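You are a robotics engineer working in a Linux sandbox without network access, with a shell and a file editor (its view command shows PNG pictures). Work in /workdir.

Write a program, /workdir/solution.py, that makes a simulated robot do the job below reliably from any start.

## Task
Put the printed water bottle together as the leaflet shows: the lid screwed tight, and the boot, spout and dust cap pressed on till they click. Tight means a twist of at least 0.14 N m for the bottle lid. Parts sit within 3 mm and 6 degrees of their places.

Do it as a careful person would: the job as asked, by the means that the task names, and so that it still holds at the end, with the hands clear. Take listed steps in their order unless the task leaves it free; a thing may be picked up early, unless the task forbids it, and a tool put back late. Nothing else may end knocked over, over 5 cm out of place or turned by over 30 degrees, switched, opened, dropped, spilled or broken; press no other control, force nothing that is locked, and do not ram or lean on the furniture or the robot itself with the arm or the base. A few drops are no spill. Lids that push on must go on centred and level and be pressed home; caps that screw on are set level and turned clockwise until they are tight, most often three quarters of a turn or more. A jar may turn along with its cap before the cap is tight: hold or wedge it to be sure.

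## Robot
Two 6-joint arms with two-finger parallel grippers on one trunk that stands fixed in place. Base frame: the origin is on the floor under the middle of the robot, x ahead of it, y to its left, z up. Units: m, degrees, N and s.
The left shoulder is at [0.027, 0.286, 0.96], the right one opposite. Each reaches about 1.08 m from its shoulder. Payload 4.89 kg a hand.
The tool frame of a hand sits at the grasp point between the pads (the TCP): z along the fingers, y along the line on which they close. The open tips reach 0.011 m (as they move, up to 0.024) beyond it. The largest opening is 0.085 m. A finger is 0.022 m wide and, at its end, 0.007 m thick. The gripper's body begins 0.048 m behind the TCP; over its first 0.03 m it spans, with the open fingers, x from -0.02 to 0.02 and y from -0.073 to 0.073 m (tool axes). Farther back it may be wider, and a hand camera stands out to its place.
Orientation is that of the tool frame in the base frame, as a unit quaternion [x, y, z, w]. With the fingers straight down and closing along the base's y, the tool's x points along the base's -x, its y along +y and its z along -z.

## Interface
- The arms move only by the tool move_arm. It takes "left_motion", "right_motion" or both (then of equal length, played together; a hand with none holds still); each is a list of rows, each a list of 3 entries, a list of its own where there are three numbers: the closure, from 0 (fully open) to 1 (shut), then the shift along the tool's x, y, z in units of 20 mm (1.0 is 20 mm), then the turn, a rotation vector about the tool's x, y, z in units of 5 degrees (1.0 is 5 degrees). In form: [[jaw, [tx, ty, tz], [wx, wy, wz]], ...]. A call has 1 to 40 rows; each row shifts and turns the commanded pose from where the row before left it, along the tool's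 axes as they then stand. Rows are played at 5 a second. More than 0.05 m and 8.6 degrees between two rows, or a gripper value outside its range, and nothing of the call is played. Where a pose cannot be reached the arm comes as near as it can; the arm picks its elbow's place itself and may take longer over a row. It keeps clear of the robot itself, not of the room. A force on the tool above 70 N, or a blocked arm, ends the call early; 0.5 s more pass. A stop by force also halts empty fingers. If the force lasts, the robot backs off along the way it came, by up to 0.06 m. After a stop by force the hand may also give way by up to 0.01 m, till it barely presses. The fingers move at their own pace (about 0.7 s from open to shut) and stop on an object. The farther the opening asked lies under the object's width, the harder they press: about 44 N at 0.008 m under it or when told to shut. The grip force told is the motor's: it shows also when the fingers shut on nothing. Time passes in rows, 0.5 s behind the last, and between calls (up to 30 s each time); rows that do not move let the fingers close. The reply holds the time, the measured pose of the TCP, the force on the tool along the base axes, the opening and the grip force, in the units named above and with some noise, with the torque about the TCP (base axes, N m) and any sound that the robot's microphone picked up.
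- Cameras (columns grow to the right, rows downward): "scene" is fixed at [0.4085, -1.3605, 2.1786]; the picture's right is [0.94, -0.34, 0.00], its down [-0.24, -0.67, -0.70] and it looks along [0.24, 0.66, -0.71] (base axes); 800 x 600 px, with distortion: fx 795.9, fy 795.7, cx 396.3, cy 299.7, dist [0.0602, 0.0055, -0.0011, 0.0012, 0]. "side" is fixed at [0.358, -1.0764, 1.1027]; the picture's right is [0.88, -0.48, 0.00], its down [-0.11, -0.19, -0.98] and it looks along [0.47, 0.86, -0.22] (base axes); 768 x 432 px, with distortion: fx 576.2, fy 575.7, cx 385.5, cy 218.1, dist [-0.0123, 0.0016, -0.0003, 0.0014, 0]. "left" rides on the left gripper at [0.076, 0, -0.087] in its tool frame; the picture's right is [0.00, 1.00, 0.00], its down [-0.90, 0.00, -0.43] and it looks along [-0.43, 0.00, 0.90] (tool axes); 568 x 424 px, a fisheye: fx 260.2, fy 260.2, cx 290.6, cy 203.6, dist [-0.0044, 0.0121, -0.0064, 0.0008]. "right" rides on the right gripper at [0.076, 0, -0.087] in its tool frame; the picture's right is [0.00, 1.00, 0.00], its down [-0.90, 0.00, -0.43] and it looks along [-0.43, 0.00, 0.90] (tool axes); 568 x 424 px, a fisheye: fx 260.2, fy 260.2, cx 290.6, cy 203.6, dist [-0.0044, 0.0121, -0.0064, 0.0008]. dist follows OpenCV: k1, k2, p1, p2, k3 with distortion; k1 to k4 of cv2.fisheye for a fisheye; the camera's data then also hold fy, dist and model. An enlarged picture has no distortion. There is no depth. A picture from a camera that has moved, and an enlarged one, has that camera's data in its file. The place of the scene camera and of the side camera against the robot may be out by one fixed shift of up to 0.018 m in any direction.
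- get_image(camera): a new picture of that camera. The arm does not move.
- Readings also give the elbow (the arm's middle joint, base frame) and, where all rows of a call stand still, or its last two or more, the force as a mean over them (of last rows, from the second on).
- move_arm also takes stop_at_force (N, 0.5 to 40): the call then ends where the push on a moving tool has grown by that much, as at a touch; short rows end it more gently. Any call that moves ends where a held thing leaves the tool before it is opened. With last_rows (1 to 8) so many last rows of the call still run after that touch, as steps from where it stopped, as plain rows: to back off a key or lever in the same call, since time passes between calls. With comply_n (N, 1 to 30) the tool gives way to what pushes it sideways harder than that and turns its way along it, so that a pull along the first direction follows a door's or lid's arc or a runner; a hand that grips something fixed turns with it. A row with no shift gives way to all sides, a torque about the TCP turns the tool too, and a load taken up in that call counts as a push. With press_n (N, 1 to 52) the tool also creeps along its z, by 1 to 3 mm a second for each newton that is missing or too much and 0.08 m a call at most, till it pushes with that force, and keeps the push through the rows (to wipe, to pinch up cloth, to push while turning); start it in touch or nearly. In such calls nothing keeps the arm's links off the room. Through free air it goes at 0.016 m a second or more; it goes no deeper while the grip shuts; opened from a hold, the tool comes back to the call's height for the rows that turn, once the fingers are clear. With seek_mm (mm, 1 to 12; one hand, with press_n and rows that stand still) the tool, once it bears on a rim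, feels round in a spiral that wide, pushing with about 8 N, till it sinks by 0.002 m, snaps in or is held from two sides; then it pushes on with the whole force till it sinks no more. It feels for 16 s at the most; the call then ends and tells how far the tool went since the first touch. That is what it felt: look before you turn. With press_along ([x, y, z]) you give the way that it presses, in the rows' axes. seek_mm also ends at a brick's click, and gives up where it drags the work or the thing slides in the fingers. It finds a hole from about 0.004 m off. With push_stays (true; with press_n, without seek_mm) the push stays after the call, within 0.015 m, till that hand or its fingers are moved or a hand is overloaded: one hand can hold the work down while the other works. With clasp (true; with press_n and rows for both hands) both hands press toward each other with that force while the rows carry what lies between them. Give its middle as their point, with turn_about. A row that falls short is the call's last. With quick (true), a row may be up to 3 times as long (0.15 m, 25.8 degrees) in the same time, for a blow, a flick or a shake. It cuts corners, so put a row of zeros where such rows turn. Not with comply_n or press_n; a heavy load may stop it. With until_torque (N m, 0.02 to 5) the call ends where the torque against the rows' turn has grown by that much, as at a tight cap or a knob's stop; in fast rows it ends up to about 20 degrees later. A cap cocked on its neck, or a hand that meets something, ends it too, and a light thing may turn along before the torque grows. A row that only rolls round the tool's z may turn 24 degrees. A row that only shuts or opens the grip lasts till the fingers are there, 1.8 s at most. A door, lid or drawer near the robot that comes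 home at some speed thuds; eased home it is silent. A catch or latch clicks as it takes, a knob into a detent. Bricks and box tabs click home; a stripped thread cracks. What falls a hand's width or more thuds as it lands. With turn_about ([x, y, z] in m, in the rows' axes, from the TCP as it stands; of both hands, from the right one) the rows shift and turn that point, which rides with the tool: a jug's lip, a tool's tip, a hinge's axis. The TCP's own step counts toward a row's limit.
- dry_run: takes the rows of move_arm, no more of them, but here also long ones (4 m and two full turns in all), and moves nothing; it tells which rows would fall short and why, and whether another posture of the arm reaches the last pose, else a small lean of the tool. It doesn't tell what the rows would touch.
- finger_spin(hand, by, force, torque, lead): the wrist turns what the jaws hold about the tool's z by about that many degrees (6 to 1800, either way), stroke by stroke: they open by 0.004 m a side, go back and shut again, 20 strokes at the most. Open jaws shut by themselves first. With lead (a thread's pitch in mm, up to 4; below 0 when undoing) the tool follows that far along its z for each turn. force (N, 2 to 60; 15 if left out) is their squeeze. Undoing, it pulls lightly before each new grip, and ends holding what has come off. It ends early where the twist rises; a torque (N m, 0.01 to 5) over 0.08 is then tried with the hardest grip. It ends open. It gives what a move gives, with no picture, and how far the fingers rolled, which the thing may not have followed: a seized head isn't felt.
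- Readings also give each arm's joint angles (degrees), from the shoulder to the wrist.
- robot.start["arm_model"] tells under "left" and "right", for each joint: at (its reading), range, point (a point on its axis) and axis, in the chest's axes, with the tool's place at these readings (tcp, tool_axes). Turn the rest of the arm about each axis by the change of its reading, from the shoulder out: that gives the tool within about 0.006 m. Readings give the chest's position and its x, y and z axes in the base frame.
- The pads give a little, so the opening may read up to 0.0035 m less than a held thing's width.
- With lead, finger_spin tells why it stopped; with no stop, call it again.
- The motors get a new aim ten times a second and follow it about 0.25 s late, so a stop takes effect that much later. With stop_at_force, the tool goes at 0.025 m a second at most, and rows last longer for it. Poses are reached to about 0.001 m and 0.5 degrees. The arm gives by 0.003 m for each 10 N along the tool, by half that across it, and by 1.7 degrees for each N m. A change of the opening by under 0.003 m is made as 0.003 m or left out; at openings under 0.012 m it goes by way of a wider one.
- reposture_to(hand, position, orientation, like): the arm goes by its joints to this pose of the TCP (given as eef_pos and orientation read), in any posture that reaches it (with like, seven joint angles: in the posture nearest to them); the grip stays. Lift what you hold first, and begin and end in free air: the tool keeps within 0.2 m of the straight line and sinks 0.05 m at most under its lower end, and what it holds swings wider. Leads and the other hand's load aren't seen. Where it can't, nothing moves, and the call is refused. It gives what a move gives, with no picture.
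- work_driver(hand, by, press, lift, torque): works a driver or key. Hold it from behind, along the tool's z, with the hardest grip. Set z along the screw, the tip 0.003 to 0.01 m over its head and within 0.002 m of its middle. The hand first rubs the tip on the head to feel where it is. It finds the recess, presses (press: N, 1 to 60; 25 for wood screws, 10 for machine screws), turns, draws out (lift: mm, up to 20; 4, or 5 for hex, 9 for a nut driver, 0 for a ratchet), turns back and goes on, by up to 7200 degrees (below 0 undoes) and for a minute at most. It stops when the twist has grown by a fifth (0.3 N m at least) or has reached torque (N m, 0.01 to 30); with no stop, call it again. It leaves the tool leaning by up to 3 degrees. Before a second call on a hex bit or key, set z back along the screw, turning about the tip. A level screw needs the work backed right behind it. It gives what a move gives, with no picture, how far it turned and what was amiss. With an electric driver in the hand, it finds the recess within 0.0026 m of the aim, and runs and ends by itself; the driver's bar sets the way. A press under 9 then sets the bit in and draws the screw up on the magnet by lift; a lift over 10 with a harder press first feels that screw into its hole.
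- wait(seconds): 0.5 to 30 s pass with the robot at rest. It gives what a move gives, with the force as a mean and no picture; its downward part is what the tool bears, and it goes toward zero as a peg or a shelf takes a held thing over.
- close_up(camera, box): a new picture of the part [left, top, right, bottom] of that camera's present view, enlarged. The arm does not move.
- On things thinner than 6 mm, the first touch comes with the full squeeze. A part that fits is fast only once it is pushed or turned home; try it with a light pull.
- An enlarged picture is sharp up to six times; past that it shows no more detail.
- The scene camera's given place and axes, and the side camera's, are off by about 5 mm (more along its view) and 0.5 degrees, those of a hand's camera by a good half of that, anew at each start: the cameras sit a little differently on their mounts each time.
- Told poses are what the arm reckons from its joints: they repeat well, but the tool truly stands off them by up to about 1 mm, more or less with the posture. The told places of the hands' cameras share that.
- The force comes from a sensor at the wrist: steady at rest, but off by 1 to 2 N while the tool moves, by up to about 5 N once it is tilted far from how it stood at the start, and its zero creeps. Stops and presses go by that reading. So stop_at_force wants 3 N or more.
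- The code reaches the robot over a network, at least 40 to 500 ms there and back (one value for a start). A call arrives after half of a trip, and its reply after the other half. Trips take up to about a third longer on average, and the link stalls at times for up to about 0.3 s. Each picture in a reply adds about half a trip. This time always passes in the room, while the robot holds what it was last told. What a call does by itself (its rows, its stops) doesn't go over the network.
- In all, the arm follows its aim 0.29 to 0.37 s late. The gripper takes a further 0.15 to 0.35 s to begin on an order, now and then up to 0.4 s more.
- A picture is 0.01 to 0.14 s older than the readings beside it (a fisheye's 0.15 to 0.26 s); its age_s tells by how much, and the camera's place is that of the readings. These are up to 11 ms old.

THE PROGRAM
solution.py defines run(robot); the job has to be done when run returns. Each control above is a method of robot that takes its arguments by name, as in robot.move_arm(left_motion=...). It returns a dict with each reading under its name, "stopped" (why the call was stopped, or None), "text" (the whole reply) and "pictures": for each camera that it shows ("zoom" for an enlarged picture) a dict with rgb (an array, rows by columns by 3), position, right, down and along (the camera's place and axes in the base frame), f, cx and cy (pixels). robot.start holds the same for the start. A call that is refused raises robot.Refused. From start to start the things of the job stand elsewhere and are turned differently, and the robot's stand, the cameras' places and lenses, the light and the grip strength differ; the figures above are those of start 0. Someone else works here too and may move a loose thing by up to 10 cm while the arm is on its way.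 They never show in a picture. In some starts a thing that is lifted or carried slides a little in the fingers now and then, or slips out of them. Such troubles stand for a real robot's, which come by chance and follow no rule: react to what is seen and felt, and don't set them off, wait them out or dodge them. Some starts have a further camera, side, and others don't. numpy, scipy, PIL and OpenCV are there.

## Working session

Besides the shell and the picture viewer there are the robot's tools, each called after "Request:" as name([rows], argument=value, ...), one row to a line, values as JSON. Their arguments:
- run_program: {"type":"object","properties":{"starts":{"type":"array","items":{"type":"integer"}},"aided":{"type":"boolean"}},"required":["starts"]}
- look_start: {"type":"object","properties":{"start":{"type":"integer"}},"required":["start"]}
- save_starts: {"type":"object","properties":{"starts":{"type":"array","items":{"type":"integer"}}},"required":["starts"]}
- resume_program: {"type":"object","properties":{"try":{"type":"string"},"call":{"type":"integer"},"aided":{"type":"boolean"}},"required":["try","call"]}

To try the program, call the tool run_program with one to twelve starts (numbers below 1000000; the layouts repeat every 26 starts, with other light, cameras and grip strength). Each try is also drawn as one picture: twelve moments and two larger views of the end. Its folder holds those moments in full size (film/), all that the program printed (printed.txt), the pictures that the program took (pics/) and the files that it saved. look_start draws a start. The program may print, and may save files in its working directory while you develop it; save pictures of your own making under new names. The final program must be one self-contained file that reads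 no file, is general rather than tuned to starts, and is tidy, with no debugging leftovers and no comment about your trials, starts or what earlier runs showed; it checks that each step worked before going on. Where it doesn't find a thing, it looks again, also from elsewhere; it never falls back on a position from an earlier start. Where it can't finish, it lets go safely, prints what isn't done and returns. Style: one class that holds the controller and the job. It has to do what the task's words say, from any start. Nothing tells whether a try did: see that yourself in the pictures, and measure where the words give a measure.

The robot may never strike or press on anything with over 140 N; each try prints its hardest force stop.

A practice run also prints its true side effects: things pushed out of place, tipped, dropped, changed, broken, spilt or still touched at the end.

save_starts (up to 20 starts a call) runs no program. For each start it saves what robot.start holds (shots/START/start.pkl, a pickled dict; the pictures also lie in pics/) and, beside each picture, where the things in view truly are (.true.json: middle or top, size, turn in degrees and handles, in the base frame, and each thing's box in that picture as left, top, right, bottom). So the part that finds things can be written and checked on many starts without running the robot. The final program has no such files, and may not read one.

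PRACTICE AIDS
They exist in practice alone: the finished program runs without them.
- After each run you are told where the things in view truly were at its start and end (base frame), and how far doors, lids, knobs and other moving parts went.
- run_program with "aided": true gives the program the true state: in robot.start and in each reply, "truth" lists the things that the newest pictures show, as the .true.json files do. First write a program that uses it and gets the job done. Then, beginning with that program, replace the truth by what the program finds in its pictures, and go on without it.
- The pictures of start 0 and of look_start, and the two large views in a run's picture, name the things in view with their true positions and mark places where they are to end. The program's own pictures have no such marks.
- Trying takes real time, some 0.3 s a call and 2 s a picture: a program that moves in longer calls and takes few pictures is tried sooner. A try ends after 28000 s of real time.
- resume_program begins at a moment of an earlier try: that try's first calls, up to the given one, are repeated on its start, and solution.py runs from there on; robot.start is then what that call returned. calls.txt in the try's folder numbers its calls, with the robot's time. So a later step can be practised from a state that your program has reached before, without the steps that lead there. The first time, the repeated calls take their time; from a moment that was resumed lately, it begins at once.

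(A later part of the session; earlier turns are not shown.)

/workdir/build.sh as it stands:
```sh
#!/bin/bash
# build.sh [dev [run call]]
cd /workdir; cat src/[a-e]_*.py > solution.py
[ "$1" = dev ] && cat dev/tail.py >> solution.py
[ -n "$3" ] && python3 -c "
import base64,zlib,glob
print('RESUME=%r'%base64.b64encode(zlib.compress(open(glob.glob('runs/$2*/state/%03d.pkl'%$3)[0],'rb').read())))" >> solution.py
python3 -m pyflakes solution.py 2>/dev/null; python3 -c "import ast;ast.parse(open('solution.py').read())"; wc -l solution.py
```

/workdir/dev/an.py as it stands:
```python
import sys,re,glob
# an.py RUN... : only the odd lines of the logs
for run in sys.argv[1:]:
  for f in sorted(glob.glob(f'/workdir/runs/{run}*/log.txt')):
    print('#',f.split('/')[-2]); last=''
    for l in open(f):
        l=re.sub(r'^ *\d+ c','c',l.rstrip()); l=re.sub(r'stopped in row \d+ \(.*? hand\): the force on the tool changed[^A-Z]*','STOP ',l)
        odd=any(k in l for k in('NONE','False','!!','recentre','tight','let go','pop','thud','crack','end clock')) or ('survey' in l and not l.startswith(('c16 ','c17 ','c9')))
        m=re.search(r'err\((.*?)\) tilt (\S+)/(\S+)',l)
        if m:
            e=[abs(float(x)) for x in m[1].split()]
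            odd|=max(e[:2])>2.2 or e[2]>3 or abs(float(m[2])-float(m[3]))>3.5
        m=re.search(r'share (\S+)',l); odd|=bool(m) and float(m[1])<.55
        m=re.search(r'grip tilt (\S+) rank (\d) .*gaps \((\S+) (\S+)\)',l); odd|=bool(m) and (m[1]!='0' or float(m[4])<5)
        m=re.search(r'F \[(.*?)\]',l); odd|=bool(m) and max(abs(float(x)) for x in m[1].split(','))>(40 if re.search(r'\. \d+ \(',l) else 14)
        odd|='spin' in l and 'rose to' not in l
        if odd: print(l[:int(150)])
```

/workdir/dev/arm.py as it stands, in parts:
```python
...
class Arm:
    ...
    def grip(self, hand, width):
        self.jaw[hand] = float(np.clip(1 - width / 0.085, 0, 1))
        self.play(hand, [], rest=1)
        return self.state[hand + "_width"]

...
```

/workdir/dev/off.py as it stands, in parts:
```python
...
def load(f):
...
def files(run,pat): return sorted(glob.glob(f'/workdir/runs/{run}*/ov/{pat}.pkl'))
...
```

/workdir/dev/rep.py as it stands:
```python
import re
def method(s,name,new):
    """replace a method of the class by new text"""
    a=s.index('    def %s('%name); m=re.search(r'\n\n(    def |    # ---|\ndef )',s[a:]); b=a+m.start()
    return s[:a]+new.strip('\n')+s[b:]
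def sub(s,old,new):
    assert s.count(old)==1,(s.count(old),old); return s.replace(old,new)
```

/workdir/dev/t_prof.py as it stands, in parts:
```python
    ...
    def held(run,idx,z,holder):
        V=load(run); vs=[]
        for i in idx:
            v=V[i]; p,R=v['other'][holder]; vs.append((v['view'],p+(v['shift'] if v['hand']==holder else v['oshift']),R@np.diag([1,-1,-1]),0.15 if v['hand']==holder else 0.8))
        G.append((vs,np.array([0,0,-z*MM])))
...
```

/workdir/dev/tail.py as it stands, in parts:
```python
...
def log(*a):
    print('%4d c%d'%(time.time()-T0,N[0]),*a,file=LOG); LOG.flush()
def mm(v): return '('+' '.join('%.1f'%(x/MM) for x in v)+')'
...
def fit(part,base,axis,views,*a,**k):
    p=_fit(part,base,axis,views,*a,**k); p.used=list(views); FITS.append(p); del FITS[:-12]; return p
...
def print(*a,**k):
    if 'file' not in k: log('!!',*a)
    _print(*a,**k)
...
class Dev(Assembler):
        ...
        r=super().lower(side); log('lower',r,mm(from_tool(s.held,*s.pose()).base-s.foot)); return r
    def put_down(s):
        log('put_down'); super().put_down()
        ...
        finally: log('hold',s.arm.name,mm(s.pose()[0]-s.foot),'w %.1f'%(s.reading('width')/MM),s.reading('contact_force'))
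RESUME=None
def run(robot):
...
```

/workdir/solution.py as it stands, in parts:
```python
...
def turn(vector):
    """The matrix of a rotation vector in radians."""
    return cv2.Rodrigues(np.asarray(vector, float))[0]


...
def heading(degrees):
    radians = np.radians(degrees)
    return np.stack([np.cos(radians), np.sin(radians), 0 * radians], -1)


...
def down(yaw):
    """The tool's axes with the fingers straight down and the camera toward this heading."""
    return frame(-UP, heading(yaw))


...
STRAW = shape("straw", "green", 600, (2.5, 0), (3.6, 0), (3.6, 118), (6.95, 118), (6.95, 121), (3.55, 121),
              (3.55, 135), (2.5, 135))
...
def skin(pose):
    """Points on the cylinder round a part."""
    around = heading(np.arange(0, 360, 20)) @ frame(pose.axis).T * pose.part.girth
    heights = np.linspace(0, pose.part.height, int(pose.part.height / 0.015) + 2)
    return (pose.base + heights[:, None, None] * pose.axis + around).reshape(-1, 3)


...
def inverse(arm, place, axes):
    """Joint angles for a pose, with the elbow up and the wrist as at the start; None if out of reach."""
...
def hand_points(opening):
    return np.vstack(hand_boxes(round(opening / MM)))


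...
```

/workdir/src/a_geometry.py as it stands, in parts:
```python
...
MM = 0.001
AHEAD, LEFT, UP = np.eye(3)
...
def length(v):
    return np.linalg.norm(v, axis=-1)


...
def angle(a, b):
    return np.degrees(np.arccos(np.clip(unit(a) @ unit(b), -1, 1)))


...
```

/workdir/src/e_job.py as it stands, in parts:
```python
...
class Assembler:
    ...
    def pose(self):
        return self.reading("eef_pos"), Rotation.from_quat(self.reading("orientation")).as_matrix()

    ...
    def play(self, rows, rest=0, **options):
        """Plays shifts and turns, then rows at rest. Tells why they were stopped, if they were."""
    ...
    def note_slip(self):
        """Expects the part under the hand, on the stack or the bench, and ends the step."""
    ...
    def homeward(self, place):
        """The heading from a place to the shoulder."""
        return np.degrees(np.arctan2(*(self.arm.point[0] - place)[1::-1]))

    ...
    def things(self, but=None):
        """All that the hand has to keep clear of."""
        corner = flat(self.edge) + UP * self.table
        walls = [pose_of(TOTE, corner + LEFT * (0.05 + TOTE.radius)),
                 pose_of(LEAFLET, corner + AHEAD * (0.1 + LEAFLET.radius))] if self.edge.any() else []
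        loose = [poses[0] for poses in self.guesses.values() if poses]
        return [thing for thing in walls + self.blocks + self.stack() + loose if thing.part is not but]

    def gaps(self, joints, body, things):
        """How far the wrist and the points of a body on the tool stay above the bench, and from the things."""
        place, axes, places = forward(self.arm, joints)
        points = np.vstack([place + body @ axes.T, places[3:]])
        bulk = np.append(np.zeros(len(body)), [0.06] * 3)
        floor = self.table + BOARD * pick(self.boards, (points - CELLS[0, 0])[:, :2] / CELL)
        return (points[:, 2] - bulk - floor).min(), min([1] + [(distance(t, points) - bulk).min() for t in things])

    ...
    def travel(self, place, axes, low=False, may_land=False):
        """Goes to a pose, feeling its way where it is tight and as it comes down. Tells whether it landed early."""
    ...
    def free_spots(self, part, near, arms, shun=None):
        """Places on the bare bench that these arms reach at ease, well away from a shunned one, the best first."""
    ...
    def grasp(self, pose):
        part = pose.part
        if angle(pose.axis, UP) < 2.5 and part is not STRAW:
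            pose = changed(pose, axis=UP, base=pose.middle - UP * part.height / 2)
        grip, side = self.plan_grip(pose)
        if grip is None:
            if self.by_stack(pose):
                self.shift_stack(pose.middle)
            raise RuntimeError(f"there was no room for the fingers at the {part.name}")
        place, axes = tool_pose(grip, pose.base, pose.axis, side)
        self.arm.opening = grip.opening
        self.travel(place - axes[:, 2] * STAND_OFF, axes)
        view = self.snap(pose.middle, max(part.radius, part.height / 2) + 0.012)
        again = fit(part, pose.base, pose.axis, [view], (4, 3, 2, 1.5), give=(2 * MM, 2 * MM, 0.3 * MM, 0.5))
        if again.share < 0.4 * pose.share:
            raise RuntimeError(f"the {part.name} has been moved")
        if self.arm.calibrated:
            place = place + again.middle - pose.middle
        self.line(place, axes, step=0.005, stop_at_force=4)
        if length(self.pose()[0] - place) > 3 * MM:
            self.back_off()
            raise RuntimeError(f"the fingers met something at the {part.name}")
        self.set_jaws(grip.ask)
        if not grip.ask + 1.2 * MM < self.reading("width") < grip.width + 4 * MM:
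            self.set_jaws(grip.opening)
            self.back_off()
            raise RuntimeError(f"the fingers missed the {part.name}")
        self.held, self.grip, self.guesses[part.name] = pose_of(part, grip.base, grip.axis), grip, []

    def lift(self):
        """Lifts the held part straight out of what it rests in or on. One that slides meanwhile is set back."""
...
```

Request:
run_program(starts=[2,3,5,7,52,61], aided=false)

```text
start 2: the program ran to its end; ended at 882 s after 376 calls; force stops 0; side effects: none; picture: runs/045_start2/film.png
truly, at the start (base frame, m): bottle boot middle [0.881, 0.012, 0.75], turned -23.0 degrees; carry loop middle [0.854, 0.223, 0.76], turned -82.0 degrees; sealing ring middle [0.828, 0.411, 0.758], turned -82.0 degrees; drinking straw middle [0.878, -0.276, 0.815], turned -90.0 degrees; printed bottle middle [0.84, 0.324, 0.81], turned -82.0 degrees; bottle lid middle [0.906, -0.161, 0.759], turned -36.0 degrees; drinking spout middle [0.856, -0.42, 0.763], turned 13.0 degrees; dust cap middle [0.919, -0.428, 0.767], turned 19.0 degrees; bottle parts board middle [0.842, 0.31, 0.748], turned -82.0 degrees; small yellow t-shirt middle [0.747, 0.608, 0.775], its own corners (two of the hem, then the upper outer ends) [[0.669, 0.601, 0.745], [0.741, 0.611, 0.745], [0.798, 0.507, 0.745], [0.693, 0.683, 0.745]], the middle of its top edge [0.832, 0.583, 0.749], 21% lying open; shirt tote middle [0.852, 0.595, 0.77], turned -90.0 degrees
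truly, at the end (base frame, m): bottle boot middle [0.745, 0.0, 0.75], turned 29.0 degrees; carry loop middle [0.757, -0.004, 0.848], turned -17.0 degrees; sealing ring middle [0.744, 0.0, 0.855], turned -137.0 degrees; drinking straw middle [0.745, 0.0, 0.834], turned -29.0 degrees; printed bottle middle [0.745, 0.0, 0.806], turned -134.0 degrees; bottle lid middle [0.745, 0.0, 0.871], turned -140.0 degrees; drinking spout middle [0.745, 0.0, 0.893], turned 96.0 degrees; dust cap middle [0.745, 0.0, 0.895], turned 108.0 degrees; small yellow t-shirt middle [0.747, 0.608, 0.775], its own corners (two of the hem, then the upper outer ends) [[0.669, 0.601, 0.745], [0.741, 0.611, 0.745], [0.798, 0.507, 0.745], [0.693, 0.683, 0.745]], the middle of its top edge [0.832, 0.583, 0.749], 21% lying open
the boot has been moved; trying again
The bottle is put together.

start 3: the program ran to its end; ended at 795 s after 355 calls; force stops 0; side effects: none; picture: runs/045_start3/film.png
truly, at the start (base frame, m): bottle boot middle [0.866, -0.005, 0.75], turned 32.0 degrees; carry loop middle [0.887, 0.219, 0.76], turned -91.0 degrees; sealing ring middle [0.892, 0.409, 0.758], turned -91.0 degrees; drinking straw middle [0.863, -0.273, 0.815], turned -87.0 degrees; printed bottle middle [0.856, 0.333, 0.776], turned 19.0 degrees; bottle lid middle [0.897, -0.194, 0.761], turned 142.0 degrees; drinking spout middle [0.88, -0.32, 0.763], turned -47.0 degrees; dust cap middle [0.904, -0.395, 0.769], turned 48.0 degrees; small yellow t-shirt middle [0.747, 0.608, 0.775], its own corners (two of the hem, then the upper outer ends) [[0.669, 0.601, 0.745], [0.741, 0.611, 0.745], [0.798, 0.507, 0.745], [0.693, 0.683, 0.745]], the middle of its top edge [0.832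, 0.583, 0.749], 21% lying open; bottle parts board middle [0.889, 0.307, 0.748], turned -91.0 degrees
truly, at the end (base frame, m): bottle boot middle [0.748, -0.003, 0.75], turned 48.0 degrees; carry loop middle [0.76, -0.007, 0.848], turned -20.0 degrees; sealing ring middle [0.747, -0.003, 0.854], turned -156.0 degrees; drinking straw middle [0.748, -0.003, 0.833], turned -25.0 degrees; printed bottle middle [0.748, -0.003, 0.806], turned 144.0 degrees; bottle lid middle [0.748, -0.003, 0.87], turned 133.0 degrees; drinking spout middle [0.748, -0.003, 0.893], turned 91.0 degrees; dust cap middle [0.748, -0.003, 0.895], turned 109.0 degrees; small yellow t-shirt middle [0.747, 0.608, 0.775], its own corners (two of the hem, then the upper outer ends) [[0.669, 0.601, 0.745], [0.741, 0.611, 0.745], [0.798, 0.507, 0.745], [0.693, 0.683, 0.745]], the middle of its top edge [0.832, 0.583, 0.749], 21% lying open
The bottle is put together.

start 5: the program ran to its end; ended at 788 s after 351 calls; force stops 0; side effects: none; picture: runs/045_start5/film.png
truly, at the start (base frame, m): bottle boot middle [0.889, -0.087, 0.75], turned 0.0 degrees; carry loop middle [0.857, 0.109, 0.76], turned -84.0 degrees; sealing ring middle [0.837, 0.298, 0.758], turned -84.0 degrees; drinking straw middle [0.879, -0.382, 0.815], turned -91.0 degrees; printed bottle middle [0.846, 0.21, 0.81], turned -84.0 degrees; bottle lid middle [0.856, -0.277, 0.76], turned -144.0 degrees; drinking spout middle [0.843, -0.361, 0.763], turned 165.0 degrees; dust cap middle [0.824, -0.52, 0.767], turned 157.0 degrees; small yellow t-shirt middle [0.747, 0.508, 0.775], its own corners (two of the hem, then the upper outer ends) [[0.669, 0.501, 0.745], [0.741, 0.511, 0.745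], [0.798, 0.407, 0.745], [0.693, 0.583, 0.745]], the middle of its top edge [0.832, 0.483, 0.749], 21% lying open; lid parts board middle [0.878, -0.406, 0.764], turned -91.0 degrees; bottle parts board middle [0.848, 0.196, 0.748], turned -84.0 degrees
truly, at the end (base frame, m): bottle boot middle [0.75, -0.003, 0.75], turned 5.0 degrees; carry loop middle [0.76, -0.012, 0.848], turned -40.0 degrees; sealing ring middle [0.75, -0.003, 0.854], turned -155.0 degrees; drinking straw middle [0.751, -0.003, 0.833], turned -46.0 degrees; printed bottle middle [0.75, -0.003, 0.806], turned -158.0 degrees; bottle lid middle [0.75, -0.003, 0.87], turned -62.0 degrees; drinking spout middle [0.75, -0.003, 0.893], turned -100.0 degrees; dust cap middle [0.75, -0.003, 0.895], turned -135.0 degrees; small yellow t-shirt middle [0.747, 0.508, 0.775], its own corners (two of the hem, then the upper outer ends) [[0.669, 0.501, 0.745], [0.741, 0.511, 0.745], [0.798, 0.407, 0.745], [0.693, 0.583, 0.745]], the middle of its top edge [0.832, 0.483, 0.749], 21% lying open
the lid has been moved; trying again
The bottle is put together.

start 7: the program ran to its end; ended at 822 s after 343 calls; force stops 0; side effects: none; picture: runs/045_start7/film.png
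truly, at the start (base frame, m): bottle boot middle [0.873, -0.143, 0.75], turned -11.0 degrees; carry loop middle [0.887, 0.069, 0.76], turned -86.0 degrees; sealing ring middle [0.873, 0.258, 0.758], turned -86.0 degrees; drinking straw middle [0.876, -0.447, 0.815], turned -94.0 degrees; printed bottle middle [0.879, 0.171, 0.81], turned -86.0 degrees; bottle lid middle [0.831, -0.346, 0.759], turned 65.0 degrees; drinking spout middle [0.899, -0.399, 0.763], turned -59.0 degrees; dust cap middle [0.833, -0.509, 0.769], turned 50.0 degrees; small yellow t-shirt middle [0.747, 0.458, 0.775], its own corners (two of the hem, then the upper outer ends) [[0.669, 0.451, 0.745], [0.741, 0.461, 0.745], [0.797, 0.357, 0.745], [0.693, 0.533, 0.745]], the middle of its top edge [0.832, 0.433, 0.749], 21% lying open; shirt tote middle [0.852, 0.445, 0.77], turned -90.0 degrees; bottle parts board middle [0.88, 0.157, 0.748], turned -86.0 degrees
truly, at the end (base frame, m): bottle boot middle [0.745, 0.001, 0.75], turned 4.0 degrees; carry loop middle [0.756, -0.005, 0.848], turned -30.0 degrees; sealing ring middle [0.745, 0.002, 0.854], turned -155.0 degrees; drinking straw middle [0.745, 0.001, 0.833], turned -19.0 degrees; printed bottle middle [0.745, 0.001, 0.806], turned -139.0 degrees; bottle lid middle [0.745, 0.001, 0.87], turned 105.0 degrees; drinking spout middle [0.745, 0.001, 0.893], turned -118.0 degrees; dust cap middle [0.745, 0.001, 0.895], turned 77.0 degrees; small yellow t-shirt middle [0.747, 0.458, 0.775], its own corners (two of the hem, then the upper outer ends) [[0.669, 0.451, 0.745], [0.741, 0.461, 0.745], [0.797, 0.357, 0.745], [0.693, 0.533, 0.745]], the middle of its top edge [0.832, 0.433, 0.749], 21% lying open
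The bottle is put together.

start 52: the program ran to its end; ended at 916 s after 410 calls; force stops 0; side effects: none; picture: runs/045_start52/film.png
truly, at the start (base frame, m): bottle boot middle [0.86, -0.106, 0.75], turned -6.0 degrees; carry loop middle [0.891, 0.109, 0.76], turned -83.0 degrees; sealing ring middle [0.869, 0.297, 0.758], turned -83.0 degrees; drinking straw middle [0.873, -0.38, 0.815], turned -88.0 degrees; printed bottle middle [0.879, 0.21, 0.81], turned -83.0 degrees; bottle lid middle [0.827, -0.263, 0.758], turned -111.0 degrees; drinking spout middle [0.903, -0.298, 0.763], turned 81.0 degrees; dust cap middle [0.927, -0.537, 0.766], turned -15.0 degrees
truly, at the end (base frame, m): bottle boot middle [0.749, -0.001, 0.75], turned 23.0 degrees; carry loop middle [0.761, -0.005, 0.848], turned -23.0 degrees; sealing ring middle [0.749, -0.001, 0.855], turned -163.0 degrees; drinking straw middle [0.749, -0.001, 0.834], turned -25.0 degrees; printed bottle middle [0.749, -0.001, 0.806], turned -135.0 degrees; bottle lid middle [0.749, -0.001, 0.871], turned -26.0 degrees; drinking spout middle [0.749, -0.001, 0.893], turned 112.0 degrees; dust cap middle [0.749, -0.001, 0.895], turned 130.0 degrees; small yellow t-shirt middle [0.747, 0.508, 0.775], its own corners (two of the hem, then the upper outer ends) [[0.669, 0.501, 0.745], [0.741, 0.511, 0.745], [0.798, 0.407, 0.745], [0.693, 0.583, 0.745]], the middle of its top edge [0.832, 0.483, 0.749], 21% lying open
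the boot slipped out of the fingers; trying again
the boot slipped out of the fingers; trying again
the fingers missed the sealing ring; trying again
The bottle is put together.

start 61: the program ran to its end; ended at 880 s after 388 calls; force stops 0; side effects: none; picture: runs/045_start61/film.png
truly, at the start (base frame, m): bottle boot middle [0.878, -0.035, 0.75], turned 16.0 degrees; carry loop middle [0.876, 0.158, 0.76], turned -92.0 degrees; sealing ring middle [0.884, 0.348, 0.758], turned -92.0 degrees; drinking straw middle [0.878, -0.326, 0.815], turned -90.0 degrees; printed bottle middle [0.841, 0.259, 0.776], turned -152.0 degrees; bottle lid middle [0.906, -0.223, 0.76], turned -172.0 degrees; drinking spout middle [0.88, -0.515, 0.752], turned 42.0 degrees; dust cap middle [0.823, -0.288, 0.767], turned 179.0 degrees; lid parts board middle [0.878, -0.35, 0.764], turned -90.0 degrees; bottle parts board middle [0.88, 0.246, 0.748], turned -92.0 degrees; small yellow t-shirt middle [0.747, 0.558, 0.775], its own corners (two of the hem, then the upper outer ends) [[0.669, 0.551, 0.745], [0.741, 0.561, 0.745], [0.798, 0.457, 0.745], [0.693, 0.633, 0.745]], the middle of its top edge [0.832, 0.533, 0.749], 21% lying open
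truly, at the end (base frame, m): bottle boot middle [0.743, 0.002, 0.75], turned 20.0 degrees; carry loop middle [0.755, -0.003, 0.848], turned -29.0 degrees; sealing ring middle [0.744, 0.003, 0.854], turned 179.0 degrees; drinking straw middle [0.743, 0.002, 0.833], turned -29.0 degrees; printed bottle middle [0.743, 0.003, 0.806], turned -30.0 degrees; bottle lid middle [0.743, 0.003, 0.87], turned 132.0 degrees; drinking spout middle [0.743, 0.003, 0.893], turned 85.0 degrees; dust cap middle [0.743, 0.003, 0.895], turned -118.0 degrees; small yellow t-shirt middle [0.747, 0.558, 0.775], its own corners (two of the hem, then the upper outer ends) [[0.669, 0.551, 0.745], [0.741, 0.561, 0.745], [0.798, 0.457, 0.745], [0.693, 0.633, 0.745]], the middle of its top edge [0.832, 0.533, 0.749], 21% lying open
The bottle is put together.
```

```bash
cd /workdir; python3 dev/an.py 045; grep -B4 -A8 "missed the seal" runs/045_start52/log.txt | cut -c1-150; grep -h "spin " runs/045*/log.txt | cut -c1-140
```

```text
# 045_start2
c32 stand-off share 0.00  w 27.9
c32 !! the boot has been moved; trying again
c36 recentre
c41 grip tilt -10 rank 0 tool 10 q6 30 gaps (5.0 22.8)
c103 survey bottle 0.28/0.17; loop 0.64; ring 0.76/0.16; lid 0.79; straw 0.68; spout 0.87; cap 0.86/0.34;
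c112 recentre
c207 grip tilt -15 rank 0 tool 5 q6 -41 gaps (10.5 27.1)
c216 let go lean 0 drop -1.5
c332 grip tilt -15 rank 0 tool 2 q6 25 gaps (16.8 55.4)
c341 let go lean 0 drop 0.2
c375 !! The bottle is put together.
c376 end clock 882.1
# 045_start3
c101 grip tilt -60 rank 0 tool 31 q6 -60 gaps (12.8 14.2)
c112 let go lean 0 drop 1.0
c215 held share 0.52 sunk 1.0 off grip (-1.1 -0.1 1.0) 1.7 deg w 55.7
c354 !! The bottle is put together.
c355 end clock 794.5
# 045_start5
c193 stand-off share 0.00  w 71.9
c193 !! the lid has been moved; trying again
c201 look lid right NONE 2 (860.8 -279.9 740.6) share 0.00
c350 !! The bottle is put together.
c351 end clock 788.0
# 045_start52
c36 !! the boot slipped out of the fingers; trying again
c46 !! the boot slipped out of the fingers; trying again
c112 survey bottle 0.82/0.34/0.22; loop 0.65; ring 0.86/0.24; lid 0.71; straw 0.66; spout 0.96; cap 0.88;
c204 !! the fingers missed the sealing ring; trying again
c366 grip tilt -15 rank 0 tool 2 q6 14 gaps (14.2 62.9)
c375 let go lean 0 drop 1.1
c409 !! The bottle is put together.
c410 end clock 916.1
# 045_start61
c101 grip tilt 45 rank 2 tool 47 q6 34 gaps (17.0 10.4)
c108 held share 0.50 sunk -0.8 off grip (-2.9 0.7 4.3) 1.4 deg w 55.9
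c111 let go lean 0 drop -2.0
c208 grip tilt -15 rank 0 tool 1 q6 -42 gaps (13.1 20.9)
c218 let go lean 0 drop -0.4
c311 grip tilt -60 rank 0 tool 51 q6 55 gaps (2.6 115.2)
c321 let go lean 25 drop -1.5
c387 !! The bottle is put together.
c388 end clock 879.6
# 045_start7
c342 !! The bottle is put together.
c343 end clock 822.0
 489 c193 == sealing ring clicks 1 (747.5 -2.8 739.2)
 497 c197 look sealing ring left OK 2 (869.4 296.3 759.3) share 0.92  
 497 c197 grip tilt 0 rank 0 tool 4 q6 20 gaps (10.1 19.6)
 513 c204 stand-off share 0.95  w 20.0
 513 c204 !! the fingers missed the sealing ring; trying again
 522 c208 look bottle left OK 2 (748.3 -2.7 804.5) share 0.75  vs seat (0.5 0.2 -0.6)
 522 c208 == sealing ring clicks 1 (748.3 -2.7 739.2)
 530 c212 look sealing ring left OK 2 (880.9 301.6 757.8) share 0.97  
 531 c212 grip tilt 0 rank 0 tool 0 q6 1 gaps (9.3 19.6)
 544 c217 stand-off share 0.96  w 6.0
 548 c219 held share 0.87 sunk 0.8 off grip (-0.3 -0.9 0.8) 2.8 deg w 6.0 
 548 c219 carry 33 rows  0.4s 35 35 35 35 35 35 35 55 65 91 115 135 140 145 155 155 155
 563 c222 carry 24 rows  0.1s 145 145 145 150 150 150 150 150 155 155 154 154
 914 c257    spin 900 (746.3 0.8 886.7) w 68.7 the twist at the wrist rose to the torque asked for None | 409] / chest position: [0.0, 0.000
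 870 c243    spin 900 (747.5 -2.1 887.1) w 68.8 the twist at the wrist rose to the torque asked for None |  1.2431] / chest position: [-0.0,
 836 c244    spin 900 (748.6 -2.8 887.3) w 68.5 the twist at the wrist rose to the torque asked for None |  1.2422] / chest position: [0.0, 
 922 c282    spin 900 (748.8 -0.1 885.8) w 68.8 the twist at the wrist rose to the torque asked for None |  1.2408] / chest position: [-0.0,
 878 c262    spin 900 (745.3 -0.0 887.4) w 68.1 the twist at the wrist rose to the torque asked for None | chest position: [-0.0001, -0.0001
 844 c234    spin 900 (746.5 1.9 888.4) w 68.8 the twist at the wrist rose to the torque asked for None |  / chest position: [0.0001, -0.000
```

```bash
cd /workdir; cat > dev/t2.py <<'E'
import sys; sys.path.insert(0,'dev')
from off import *
from multiprocessing import Pool
def one(f):
    p,V=load(f)
    if length(p.middle[:2]-[.748,0])<.03 and p.middle[2]>.8: return None
    a=fit(p.part,p.base,p.axis,V,(2,1.5,1.2),1.5*MM)
    b=fit(p.part,p.middle-UP*p.part.height/2,UP,V,(3,2,1.5,1.2),1.5*MM,give=(.02,.02,.02,.01))
    return f[14:],angle(p.axis,UP),p.tilt,p.middle[2],b.middle[2],p.true[2] if p.true is not None else 0,a.score,b.score
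fs=[f for r in ('034','036','042','043','045') for w in ('ring','loop') for f in files(r,'*_look_'+w)]
with Pool(2) as P: R=[r for r in P.map(one,fs) if r]
seen=set()
for f,t,tt,z,zb,zt,sa,sb in R:
    if t>1.8 and (f[:11],round(z,2)) not in seen:
        seen.add((f[:11],round(z,2))); print(f,'tilt %.1f/%s z %.1f flat %.1f true %.1f score %.0f flat %.0f'%(t,tt,z/MM,zb/MM,zt/MM,sa/MM,sb/MM))
print(len(R))
E
OMP_NUM_THREADS=1 python3 dev/t2.py
```

```text
034_start9/ov/172_look_ring.pkl tilt 2.3/0 z 759.2 flat 758.9 true 758.0 score 349 flat 336
034_start9/ov/208_look_ring.pkl tilt 10.4/170 z 746.6 flat 748.5 true 747.0 score 365 flat 214
036_start12/ov/207_look_ring.pkl tilt 2.0/0 z 758.3 flat 757.9 true 758.0 score 359 flat 350
036_start9/ov/174_look_ring.pkl tilt 1.9/0 z 759.2 flat 758.7 true 758.0 score 363 flat 339
036_start9/ov/189_look_ring.pkl tilt 10.5/9 z 747.1 flat 747.6 true 747.0 score 271 flat 231
036_start9/ov/204_look_ring.pkl tilt 2.0/0 z 742.4 flat 742.1 true 742.0 score 356 flat 358
042_start10/ov/181_look_ring.pkl tilt 2.0/0 z 759.5 flat 759.2 true 758.0 score 362 flat 351
042_start35/ov/236_look_ring.pkl tilt 82.9/90 z 786.3 flat 788.0 true 27.0 score -349 flat -581
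042_start37/ov/164_look_loop.pkl tilt 1.9/0 z 760.2 flat 759.7 true 760.0 score 359 flat 376
043_start0/ov/210_look_ring.pkl tilt 2.2/0 z 751.2 flat 750.9 true 750.0 score 360 flat 358
043_start0/ov/231_look_ring.pkl tilt 1.9/1 z 743.2 flat 742.9 true 781.0 score 312 flat 307
043_start29/ov/183_look_ring.pkl tilt 2.3/0 z 757.6 flat 757.3 true 758.0 score 358 flat 360
043_start9/ov/178_look_ring.pkl tilt 3.4/0 z 759.8 flat 759.5 true 758.0 score 342 flat 330
043_start35/ov/181_look_loop.pkl tilt 8.2/7 z 749.7 flat 749.6 true 749.0 score 352 flat 200
045_start2/ov/177_look_ring.pkl tilt 3.1/None z 758.1 flat 758.1 true 0.0 score 322 flat 292
045_start3/ov/179_look_ring.pkl tilt 2.6/None z 759.2 flat 758.8 true 0.0 score 353 flat 350
045_start5/ov/160_look_ring.pkl tilt 2.0/None z 758.8 flat 758.5 true 0.0 score 361 flat 356
045_start52/ov/197_look_ring.pkl tilt 4.0/None z 759.3 flat 759.0 true 0.0 score 317 flat 304
045_start61/ov/176_look_ring.pkl tilt 2.8/None z 758.5 flat 758.2 true 0.0 score 349 flat 343
88
```

```bash
cd /workdir; for r in 045_start52 043_start35; do sed -n '/== boot/,/== bottle/p' runs/$r/log.txt | grep -v "==\|survey" | cut -c1-130 | sed -n 3,24p; echo; done; grep -h -m1 "carry " runs/04[35]*/log.txt | cut -c1-40;  grep -h -m1 "stand-off" runs/04[235]*/log.txt | awk '{print $NF}' | tr '\n' ' '
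```

```text
  74 c25    .  (748.4 -2.3 763.3) F [0.8, -0.1, 1.4] w 0.0 stopped in row 3 (right hand): the force on the tool changed by as much
  84 c30 look boot right OK 2 (860.0 -104.9 752.5) share 0.99  
  84 c30 grip tilt 0 rank 0 tool 0 q6 -0 gaps (11.8 73.3)
  98 c35 stand-off share 0.96  w 3.6
 101 c36    .  (852.6 -76.3 804.4) F [0.0, 0.4, 0.2] w 0.0 stopped in row 5 (right hand): the held thing left the tool; the comman
 101 c36 !! the boot slipped out of the fingers; trying again
 110 c40 look boot right OK 2 (861.1 -105.6 752.2) share 0.99  
 110 c40 grip tilt 0 rank 0 tool 0 q6 14 gaps (11.4 68.7)
 125 c45 stand-off share 0.96  w 3.2
 128 c46    .  (861.1 -76.3 804.4) F [0.2, 0.2, 0.3] w 0.0 stopped in row 5 (right hand): the held thing left the tool; the comman
 128 c46 !! the boot slipped out of the fingers; trying again
 136 c50 look boot right OK 2 (860.4 -100.2 752.4) share 0.99  
 136 c50 grip tilt 0 rank 0 tool 0 q6 -0 gaps (11.7 68.8)
 151 c55 stand-off share 0.96  w 3.6
 154 c56 put_down
 164 c58    .  (732.7 23.0 774.8) F [-0.1, -0.3, 1.6] w 3.2 stopped in row 8 (right hand): the force on the tool changed by as muc
 176 c64 look boot right OK 2 (748.8 -1.6 752.5) share 0.99  vs seat (0.8 0.4 3.4)

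  72 c25    .  (748.4 -1.7 764.2) F [-0.3, 0.5, 1.2] w 0.0 stopped in row 3 (right hand): the force on the tool changed by as much
  82 c30 look boot right OK 2 (878.4 -35.4 751.0) share 0.98 err(0.4 -0.4 1.0) tilt 0.1/0 
  82 c30 grip tilt 0 rank 0 tool 0 q6 4 gaps (9.4 61.9)
  95 c35 stand-off share 0.94 err(2.6 2.3 1.1) tilt 0.0/0 w 3.2
  99 c36 put_down
  99 c36 carry 14 rows  0.1s 25 25 25 26 26 26 26 26 26 26 26 25 25 25
 103 c37    .  (763.6 21.5 797.9) F [-0.5, 0.0, -0.2] w 0.0 stopped in row 12 (right hand): the held thing left the tool; the comm
 103 c37 !! the boot slipped out of the fingers; trying again
 119 c42 recentre
 132 c47 look boot right OK 2 (809.2 -7.3 751.0) share 0.99 err(0.2 -0.3 1.0) tilt 0.1/0 
 133 c47 grip tilt 0 rank 0 tool 0 q6 3 gaps (9.3 92.0)
 146 c52 stand-off share 0.96 err(1.4 3.0 0.9) tilt 0.2/0 w 3.6
 149 c53 put_down
 154 c54    .  (763.0 -27.9 797.7) F [0.2, 0.4, -0.1] w 0.0 stopped in row 10 (right hand): the held thing left the tool; the comm
 154 c54 !! the boot slipped out of the fingers; trying again
 162 c58 look boot right OK 2 (752.7 -10.8 750.9) share 0.98 err(0.7 0.2 0.9) tilt 0.2/0 vs seat (4.7 -8.8 0.9)

 232 c112 carry 20 rows  0.2s 40 42 45 4
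  94 c36 carry 14 rows  0.1s 25 25 26 26
  99 c36 carry 14 rows  0.1s 25 25 25 26
  88 c36 carry 14 rows  0.1s 25 25 25 26
 130 c47 carry 19 rows  0.1s 25 25 25 25
 102 c36 carry 14 rows  0.1s 25 25 26 26
  95 c36 carry 14 rows  0.1s 25 25 25 25
 318 c128 carry 20 rows  0.2s 40 42 45 4
  93 c36 carry 14 rows  0.1s 25 25 25 26
 101 c36 carry 15 rows  0.1s 25 25 25 25
3.6 3.6 3.5 3.6 3.2 27.9 3.6 3.5 3.2 3.1 27.9 3.5 3.7 3.6 3.3 3.1 
```

```bash
cd /workdir; python3 - <<'E'
import sys; sys.path.insert(0,'dev')
from rep import *
s=open('src/e_job.py').read()
s=sub(s,"if angle(pose.axis, UP) < 2.5 and part is not STRAW:","if angle(pose.axis, UP) < 5 and part is not STRAW:")
open('src/e_job.py','w').write(s)
t=open('dev/tail.py').read()
t=sub(t,'''    def put_down(s):''','''    def lift(s):
        super().lift(); part=s.held.part
        if part.name not in FAULTS: return
        lo,hi=FAULTS.pop(part.name); rng=np.random.default_rng(int(time.time()))
        spot=s.free_spots(part,(2*s.pose()[0]+s.foot)/3,[s.arm],shun=s.foot)[0]
        body=np.vstack([hand_points(.085),skin(s.held)])
        for k in range(300):
            lean=rng.uniform(lo,hi)-k/10; side=heading(s.homeward(spot)+90+rng.uniform(-50,50))
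            ax=turn(side*np.radians(-lean))@down(s.homeward(spot)+rng.uniform(-90,90))
            pl=spot-ax@s.held.middle; pl[2]=s.table+.02-(body@ax[2]).min()
            j=inverse(s.arm,pl,ax)
            if j is not None and min(s.gaps(j,body,s.things()))>.012 and pl[2]<s.table+.11: break
        log('FAULT',part.name,'lean %.0f'%lean,mm(pl)); s.travel(pl,ax)
        s.arm.opening=s.grip.opening; h=s.held; s.held=None; s.play([],rest=3); s.held=h; s.note_slip()
    def put_down(s):''')
t=sub(t,"RESUME=None","FAULTS={}\nRESUME=None")
open('dev/tail.py','w').write(t)
E
./build.sh dev; echo "FAULTS={'boot':(85,110),'lid':(80,110),'straw':(30,70),'carry loop':(80,110)}" >> solution.py
```

```text
1517 solution.py
```

Request:
run_program(starts=[3,7,5], aided=true)

```text
start 3: the program ran to its end; ended at 983 s after 463 calls; force stops 0; side effects: none; picture: runs/046_start3/film.png
truly, at the start (base frame, m): bottle boot middle [0.866, -0.005, 0.75], turned 32.0 degrees; carry loop middle [0.887, 0.219, 0.76], turned -91.0 degrees; sealing ring middle [0.892, 0.409, 0.758], turned -91.0 degrees; drinking straw middle [0.863, -0.273, 0.815], turned -87.0 degrees; printed bottle middle [0.856, 0.333, 0.776], turned 19.0 degrees; bottle lid middle [0.897, -0.194, 0.761], turned 142.0 degrees; drinking spout middle [0.88, -0.32, 0.763], turned -47.0 degrees; dust cap middle [0.904, -0.395, 0.769], turned 48.0 degrees; small yellow t-shirt middle [0.747, 0.608, 0.775], its own corners (two of the hem, then the upper outer ends) [[0.669, 0.601, 0.745], [0.741, 0.611, 0.745], [0.798, 0.507, 0.745], [0.693, 0.683, 0.745]], the middle of its top edge [0.832, 0.583, 0.749], 21% lying open; bottle parts board middle [0.889, 0.307, 0.748], turned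 -91.0 degrees
truly, at the end (base frame, m): bottle boot middle [0.751, -0.004, 0.75], turned 35.0 degrees; carry loop middle [0.763, -0.002, 0.848], turned 12.0 degrees; sealing ring middle [0.751, -0.005, 0.854], turned -154.0 degrees; drinking straw middle [0.751, -0.005, 0.833], turned -177.0 degrees; printed bottle middle [0.751, -0.005, 0.806], turned 122.0 degrees; bottle lid middle [0.751, -0.005, 0.87], turned 162.0 degrees; drinking spout middle [0.751, -0.005, 0.893], turned 94.0 degrees; dust cap middle [0.751, -0.005, 0.895], turned 107.0 degrees; small yellow t-shirt middle [0.747, 0.608, 0.775], its own corners (two of the hem, then the upper outer ends) [[0.669, 0.601, 0.745], [0.741, 0.611, 0.745], [0.798, 0.507, 0.745], [0.693, 0.683, 0.745]], the middle of its top edge [0.832, 0.583, 0.749], 21% lying open
a place is out of reach; trying again
a place is out of reach; trying again
a place is out of reach; trying again
the straw slipped out of the fingers; trying again
The bottle is put together.

start 7: the program ran to its end; ended at 1282 s after 626 calls; force stops 0; side effects: none; picture: runs/046_start7/film.png
truly, at the start (base frame, m): bottle boot middle [0.873, -0.143, 0.75], turned -11.0 degrees; carry loop middle [0.887, 0.069, 0.76], turned -86.0 degrees; sealing ring middle [0.873, 0.258, 0.758], turned -86.0 degrees; drinking straw middle [0.876, -0.447, 0.815], turned -94.0 degrees; printed bottle middle [0.879, 0.171, 0.81], turned -86.0 degrees; bottle lid middle [0.831, -0.346, 0.759], turned 65.0 degrees; drinking spout middle [0.899, -0.399, 0.763], turned -59.0 degrees; dust cap middle [0.833, -0.509, 0.769], turned 50.0 degrees; small yellow t-shirt middle [0.747, 0.458, 0.775], its own corners (two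 of the hem, then the upper outer ends) [[0.669, 0.451, 0.745], [0.741, 0.461, 0.745], [0.797, 0.357, 0.745], [0.693, 0.533, 0.745]], the middle of its top edge [0.832, 0.433, 0.749], 21% lying open; shirt tote middle [0.852, 0.445, 0.77], turned -90.0 degrees; bottle parts board middle [0.88, 0.157, 0.748], turned -86.0 degrees
truly, at the end (base frame, m): bottle boot middle [0.754, -0.001, 0.75], turned 7.0 degrees; carry loop middle [0.756, -0.014, 0.848], turned -86.0 degrees; sealing ring middle [0.754, -0.001, 0.854], turned -158.0 degrees; drinking straw middle [0.754, -0.001, 0.833], turned 72.0 degrees; printed bottle middle [0.754, -0.001, 0.806], turned -134.0 degrees; bottle lid middle [0.754, -0.001, 0.87], turned 108.0 degrees; drinking spout middle [0.754, -0.001, 0.893], turned -117.0 degrees; dust cap middle [0.754, -0.001, 0.895], turned 77.0 degrees; small yellow t-shirt middle [0.747, 0.458, 0.775], its own corners (two of the hem, then the upper outer ends) [[0.669, 0.451, 0.745], [0.741, 0.461, 0.745], [0.797, 0.357, 0.745], [0.693, 0.533, 0.745]], the middle of its top edge [0.832, 0.433, 0.749], 21% lying open
a place is out of reach; trying again
a place is out of reach; trying again
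a place is out of reach; trying again
the straw slipped out of the fingers; trying again
the straw doesn't go in; trying again
The bottle is put together.

start 5: the program ran to its end; ended at 1388 s after 724 calls; force stops 0; side effects: none; picture: runs/046_start5/film.png
truly, at the start (base frame, m): bottle boot middle [0.889, -0.087, 0.75], turned 0.0 degrees; carry loop middle [0.857, 0.109, 0.76], turned -84.0 degrees; sealing ring middle [0.837, 0.298, 0.758], turned -84.0 degrees; drinking straw middle [0.879, -0.382, 0.815], turned -91.0 degrees; printed bottle middle [0.846, 0.21, 0.81], turned -84.0 degrees; bottle lid middle [0.856, -0.277, 0.76], turned -144.0 degrees; drinking spout middle [0.843, -0.361, 0.763], turned 165.0 degrees; dust cap middle [0.824, -0.52, 0.767], turned 157.0 degrees; small yellow t-shirt middle [0.747, 0.508, 0.775], its own corners (two of the hem, then the upper outer ends) [[0.669, 0.501, 0.745], [0.741, 0.511, 0.745], [0.798, 0.407, 0.745], [0.693, 0.583, 0.745]], the middle of its top edge [0.832, 0.483, 0.749], 21% lying open; lid parts board middle [0.878, -0.406, 0.764], turned -91.0 degrees; bottle parts board middle [0.848, 0.196, 0.748], turned -84.0 degrees
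truly, at the end (base frame, m): bottle boot middle [0.75, -0.001, 0.75], turned 41.0 degrees; carry loop middle [0.763, 0.0, 0.848], turned 4.0 degrees; sealing ring middle [0.749, -0.001, 0.855], turned -148.0 degrees; drinking straw middle [0.75, -0.001, 0.834], turned 123.0 degrees; printed bottle middle [0.75, -0.001, 0.806], turned -133.0 degrees; bottle lid middle [0.75, -0.001, 0.871], turned -26.0 degrees; drinking spout middle [0.75, -0.001, 0.893], turned -105.0 degrees; dust cap middle [0.75, -0.001, 0.895], turned -143.0 degrees; small yellow t-shirt middle [0.747, 0.508, 0.775], its own corners (two of the hem, then the upper outer ends) [[0.669, 0.501, 0.745], [0.741, 0.511, 0.745], [0.798, 0.407, 0.745], [0.693, 0.583, 0.745]], the middle of its top edge [0.832, 0.483, 0.749], 21% lying open
a place is out of reach; trying again
the boot isn't where it was put; trying again
the bottle slid in the fingers; trying again
a place is out of reach; trying again
a place is out of reach; trying again
the straw slipped out of the fingers; trying again
the straw doesn't go in; trying again
The bottle is put together.
```

```bash
cd /workdir; sed -n '/FAULT straw/,/== spout/p' runs/046_start7/log.txt | grep -v "==\|stopped in\|carry" | cut -c6-150 | head -50; echo; grep -B3 -A6 "isn't where\|slid in" runs/046_start5/log.txt | grep -v "==" | cut -c6-150
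```

```text
c316 FAULT straw lean 18 (836.6 -267.3 902.3)
c319 !! the straw slipped out of the fingers; trying again
c323 look lid right OK 2 (752.2 -1.1 870.8) share 0.68 err(0.2 0.9 -0.2) tilt 0.3/0 vs seat (-0.2 -0.0 -0.1)
c327 recentre
c331 look straw right OK 2 (862.8 -268.4 745.2) share 0.93 err(0.8 0.6 -0.8) tilt 88.0/88 
c331 grip tilt -75 rank 0 tool 13 q6 4 gaps (1.4 40.8)
c336 stand-off share 0.94 err(0.8 0.9 0.2) tilt 88.0/88 w 7.1
c338 held share 0.79 sunk 0.5 off grip (0.6 -0.4 0.8) 0.4 deg w 7.1 err(0.1 1.1 -0.4) tilt 88.0/88
c346 held share 0.73 sunk 1.9 off grip (0.3 -0.2 5.7) 3.5 deg w 7.1 err(0.1 2.9 -0.9) tilt 3.5/0
c347 aim share 0.69 moved (0.5 0.0 0.0) err(0.7 0.9 -0.4) tilt 0.0/0
c387 lower False (0.3 -1.7 160.3)
c393 held share 0.78 sunk 2.1 off grip (0.2 -0.6 6.5) 3.9 deg w 7.1 err(1.7 0.9 -1.1) tilt 0.4/4
c394 aim share 0.67 moved (-0.0 -0.0 0.0) err(0.7 0.9 -0.4) tilt 0.0/0
c440 lower False (-0.4 -1.5 159.3)
c446 held share 0.77 sunk 2.1 off grip (-0.1 -0.4 7.5) 4.3 deg w 7.1 err(0.7 2.2 -1.6) tilt 0.2/5
c447 aim share 0.67 moved (-0.0 -0.1 0.0) err(0.6 0.8 -0.4) tilt 0.0/0
c488 lower False (1.7 0.2 161.7)
c488 !! the straw doesn't go in; trying again
c489 held share 0.80 sunk 3.2 off grip (-0.0 0.1 10.3) 6.5 deg w 7.1 err(0.8 3.1 -2.7) tilt 2.3/5
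c489 put_down
c492 let go lean 0 drop -3.1
c498 look lid right OK 2 (752.4 -1.0 870.4) share 0.69 err(0.4 1.0 -0.6) tilt 0.2/0 vs seat (-0.2 0.2 -0.4)
c502 recentre
c506 look straw right OK 2 (866.5 -146.0 745.1) share 0.93 err(0.5 1.0 -0.9) tilt 88.3/88 
c506 grip tilt -90 rank 0 tool 2 q6 -7 gaps (1.4 54.3)
c511 stand-off share 0.93 err(0.2 -0.0 0.3) tilt 87.8/88 w 7.1
c513 held share 0.78 sunk 0.9 off grip (1.1 -0.2 2.5) 1.3 deg w 7.1 err(-0.4 0.4 -1.5) tilt 87.1/88
c521 held share 0.71 sunk 0.9 off grip (0.8 -0.2 4.6) 2.1 deg w 7.1 err(1.9 2.5 -0.2) tilt 0.9/1
c522 aim share 0.54 moved (0.4 -0.0 0.0) err(0.8 1.0 -0.2) tilt 0.0/0
c553 lower True (7.6 4.3 95.8)
c559 look straw right OK 2 (754.3 2.8 833.1) share 0.76 err(1.3 3.8 -0.9) tilt 4.0/0 vs seat (3.6 8.0 -0.5)

c44 look boot right OK 2 (749.3 -1.2 750.5) share 0.99 err(0.3 -0.2 0.5) tilt 0.3/0 vs seat (1.4 0.8 0.7)
c60 calib right (2.1 -1.2 0.3) [ 0.06 -0.01  0.01] (751.4 0.9 739.9) share 0.00 err(-30.6 48.9 -0.2) tilt 0.0/0
c60 !! the boot isn't where it was put; trying again
c64 recentre
c68 look boot right OK 2 (781.6 -47.7 750.4) share 0.98 err(-0.4 0.3 0.4) tilt 0.2/0 
c72 look boot right OK 2 (781.8 -47.8 750.6) share 0.98 err(-0.2 0.2 0.6) tilt 0.2/0 
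c72 grip tilt 0 rank 0 tool 0 q6 20 gaps (9.2 54.8)
c77 stand-off share 0.94 err(2.7 2.9 0.8) tilt 0.2/0 w 3.7

c154 held share 0.89 sunk 16.2 off grip (-1.2 1.9 16.1) 1.0 deg w 44.3 err(-0.0 -0.2 -1.4) tilt 0.8/1
c155    .  (845.7 209.6 887.3) F [0.5, 0.0, -0.6] w 44.3 stopped in row 6 (left hand): the force on the tool changed by as much as w 
c155 let go lean 1 drop 6.9
c157 !! the bottle slid in the fingers; trying again
c161 look boot left OK 2 (748.4 -1.8 750.1) share 0.97 err(-0.6 -0.8 0.1) tilt 0.1/0 vs seat (0.1 0.1 0.3)
c165 look bottle left OK 2 (845.4 210.6 809.2) share 0.87 err(-0.6 -0.4 -0.8) tilt 0.2/0 
c165 grip tilt 0 rank 0 tool 0 q6 -10 gaps (105.8 75.8)
c170 stand-off share 0.93 err(-0.6 -0.2 -0.8) tilt 0.1/0 w 45.0
c172 held share 0.92 sunk -0.3 off grip (0.4 0.0 -0.3) 0.3 deg w 45.0 err(-0.8 -0.7 -0.6) tilt 0.2/0
```

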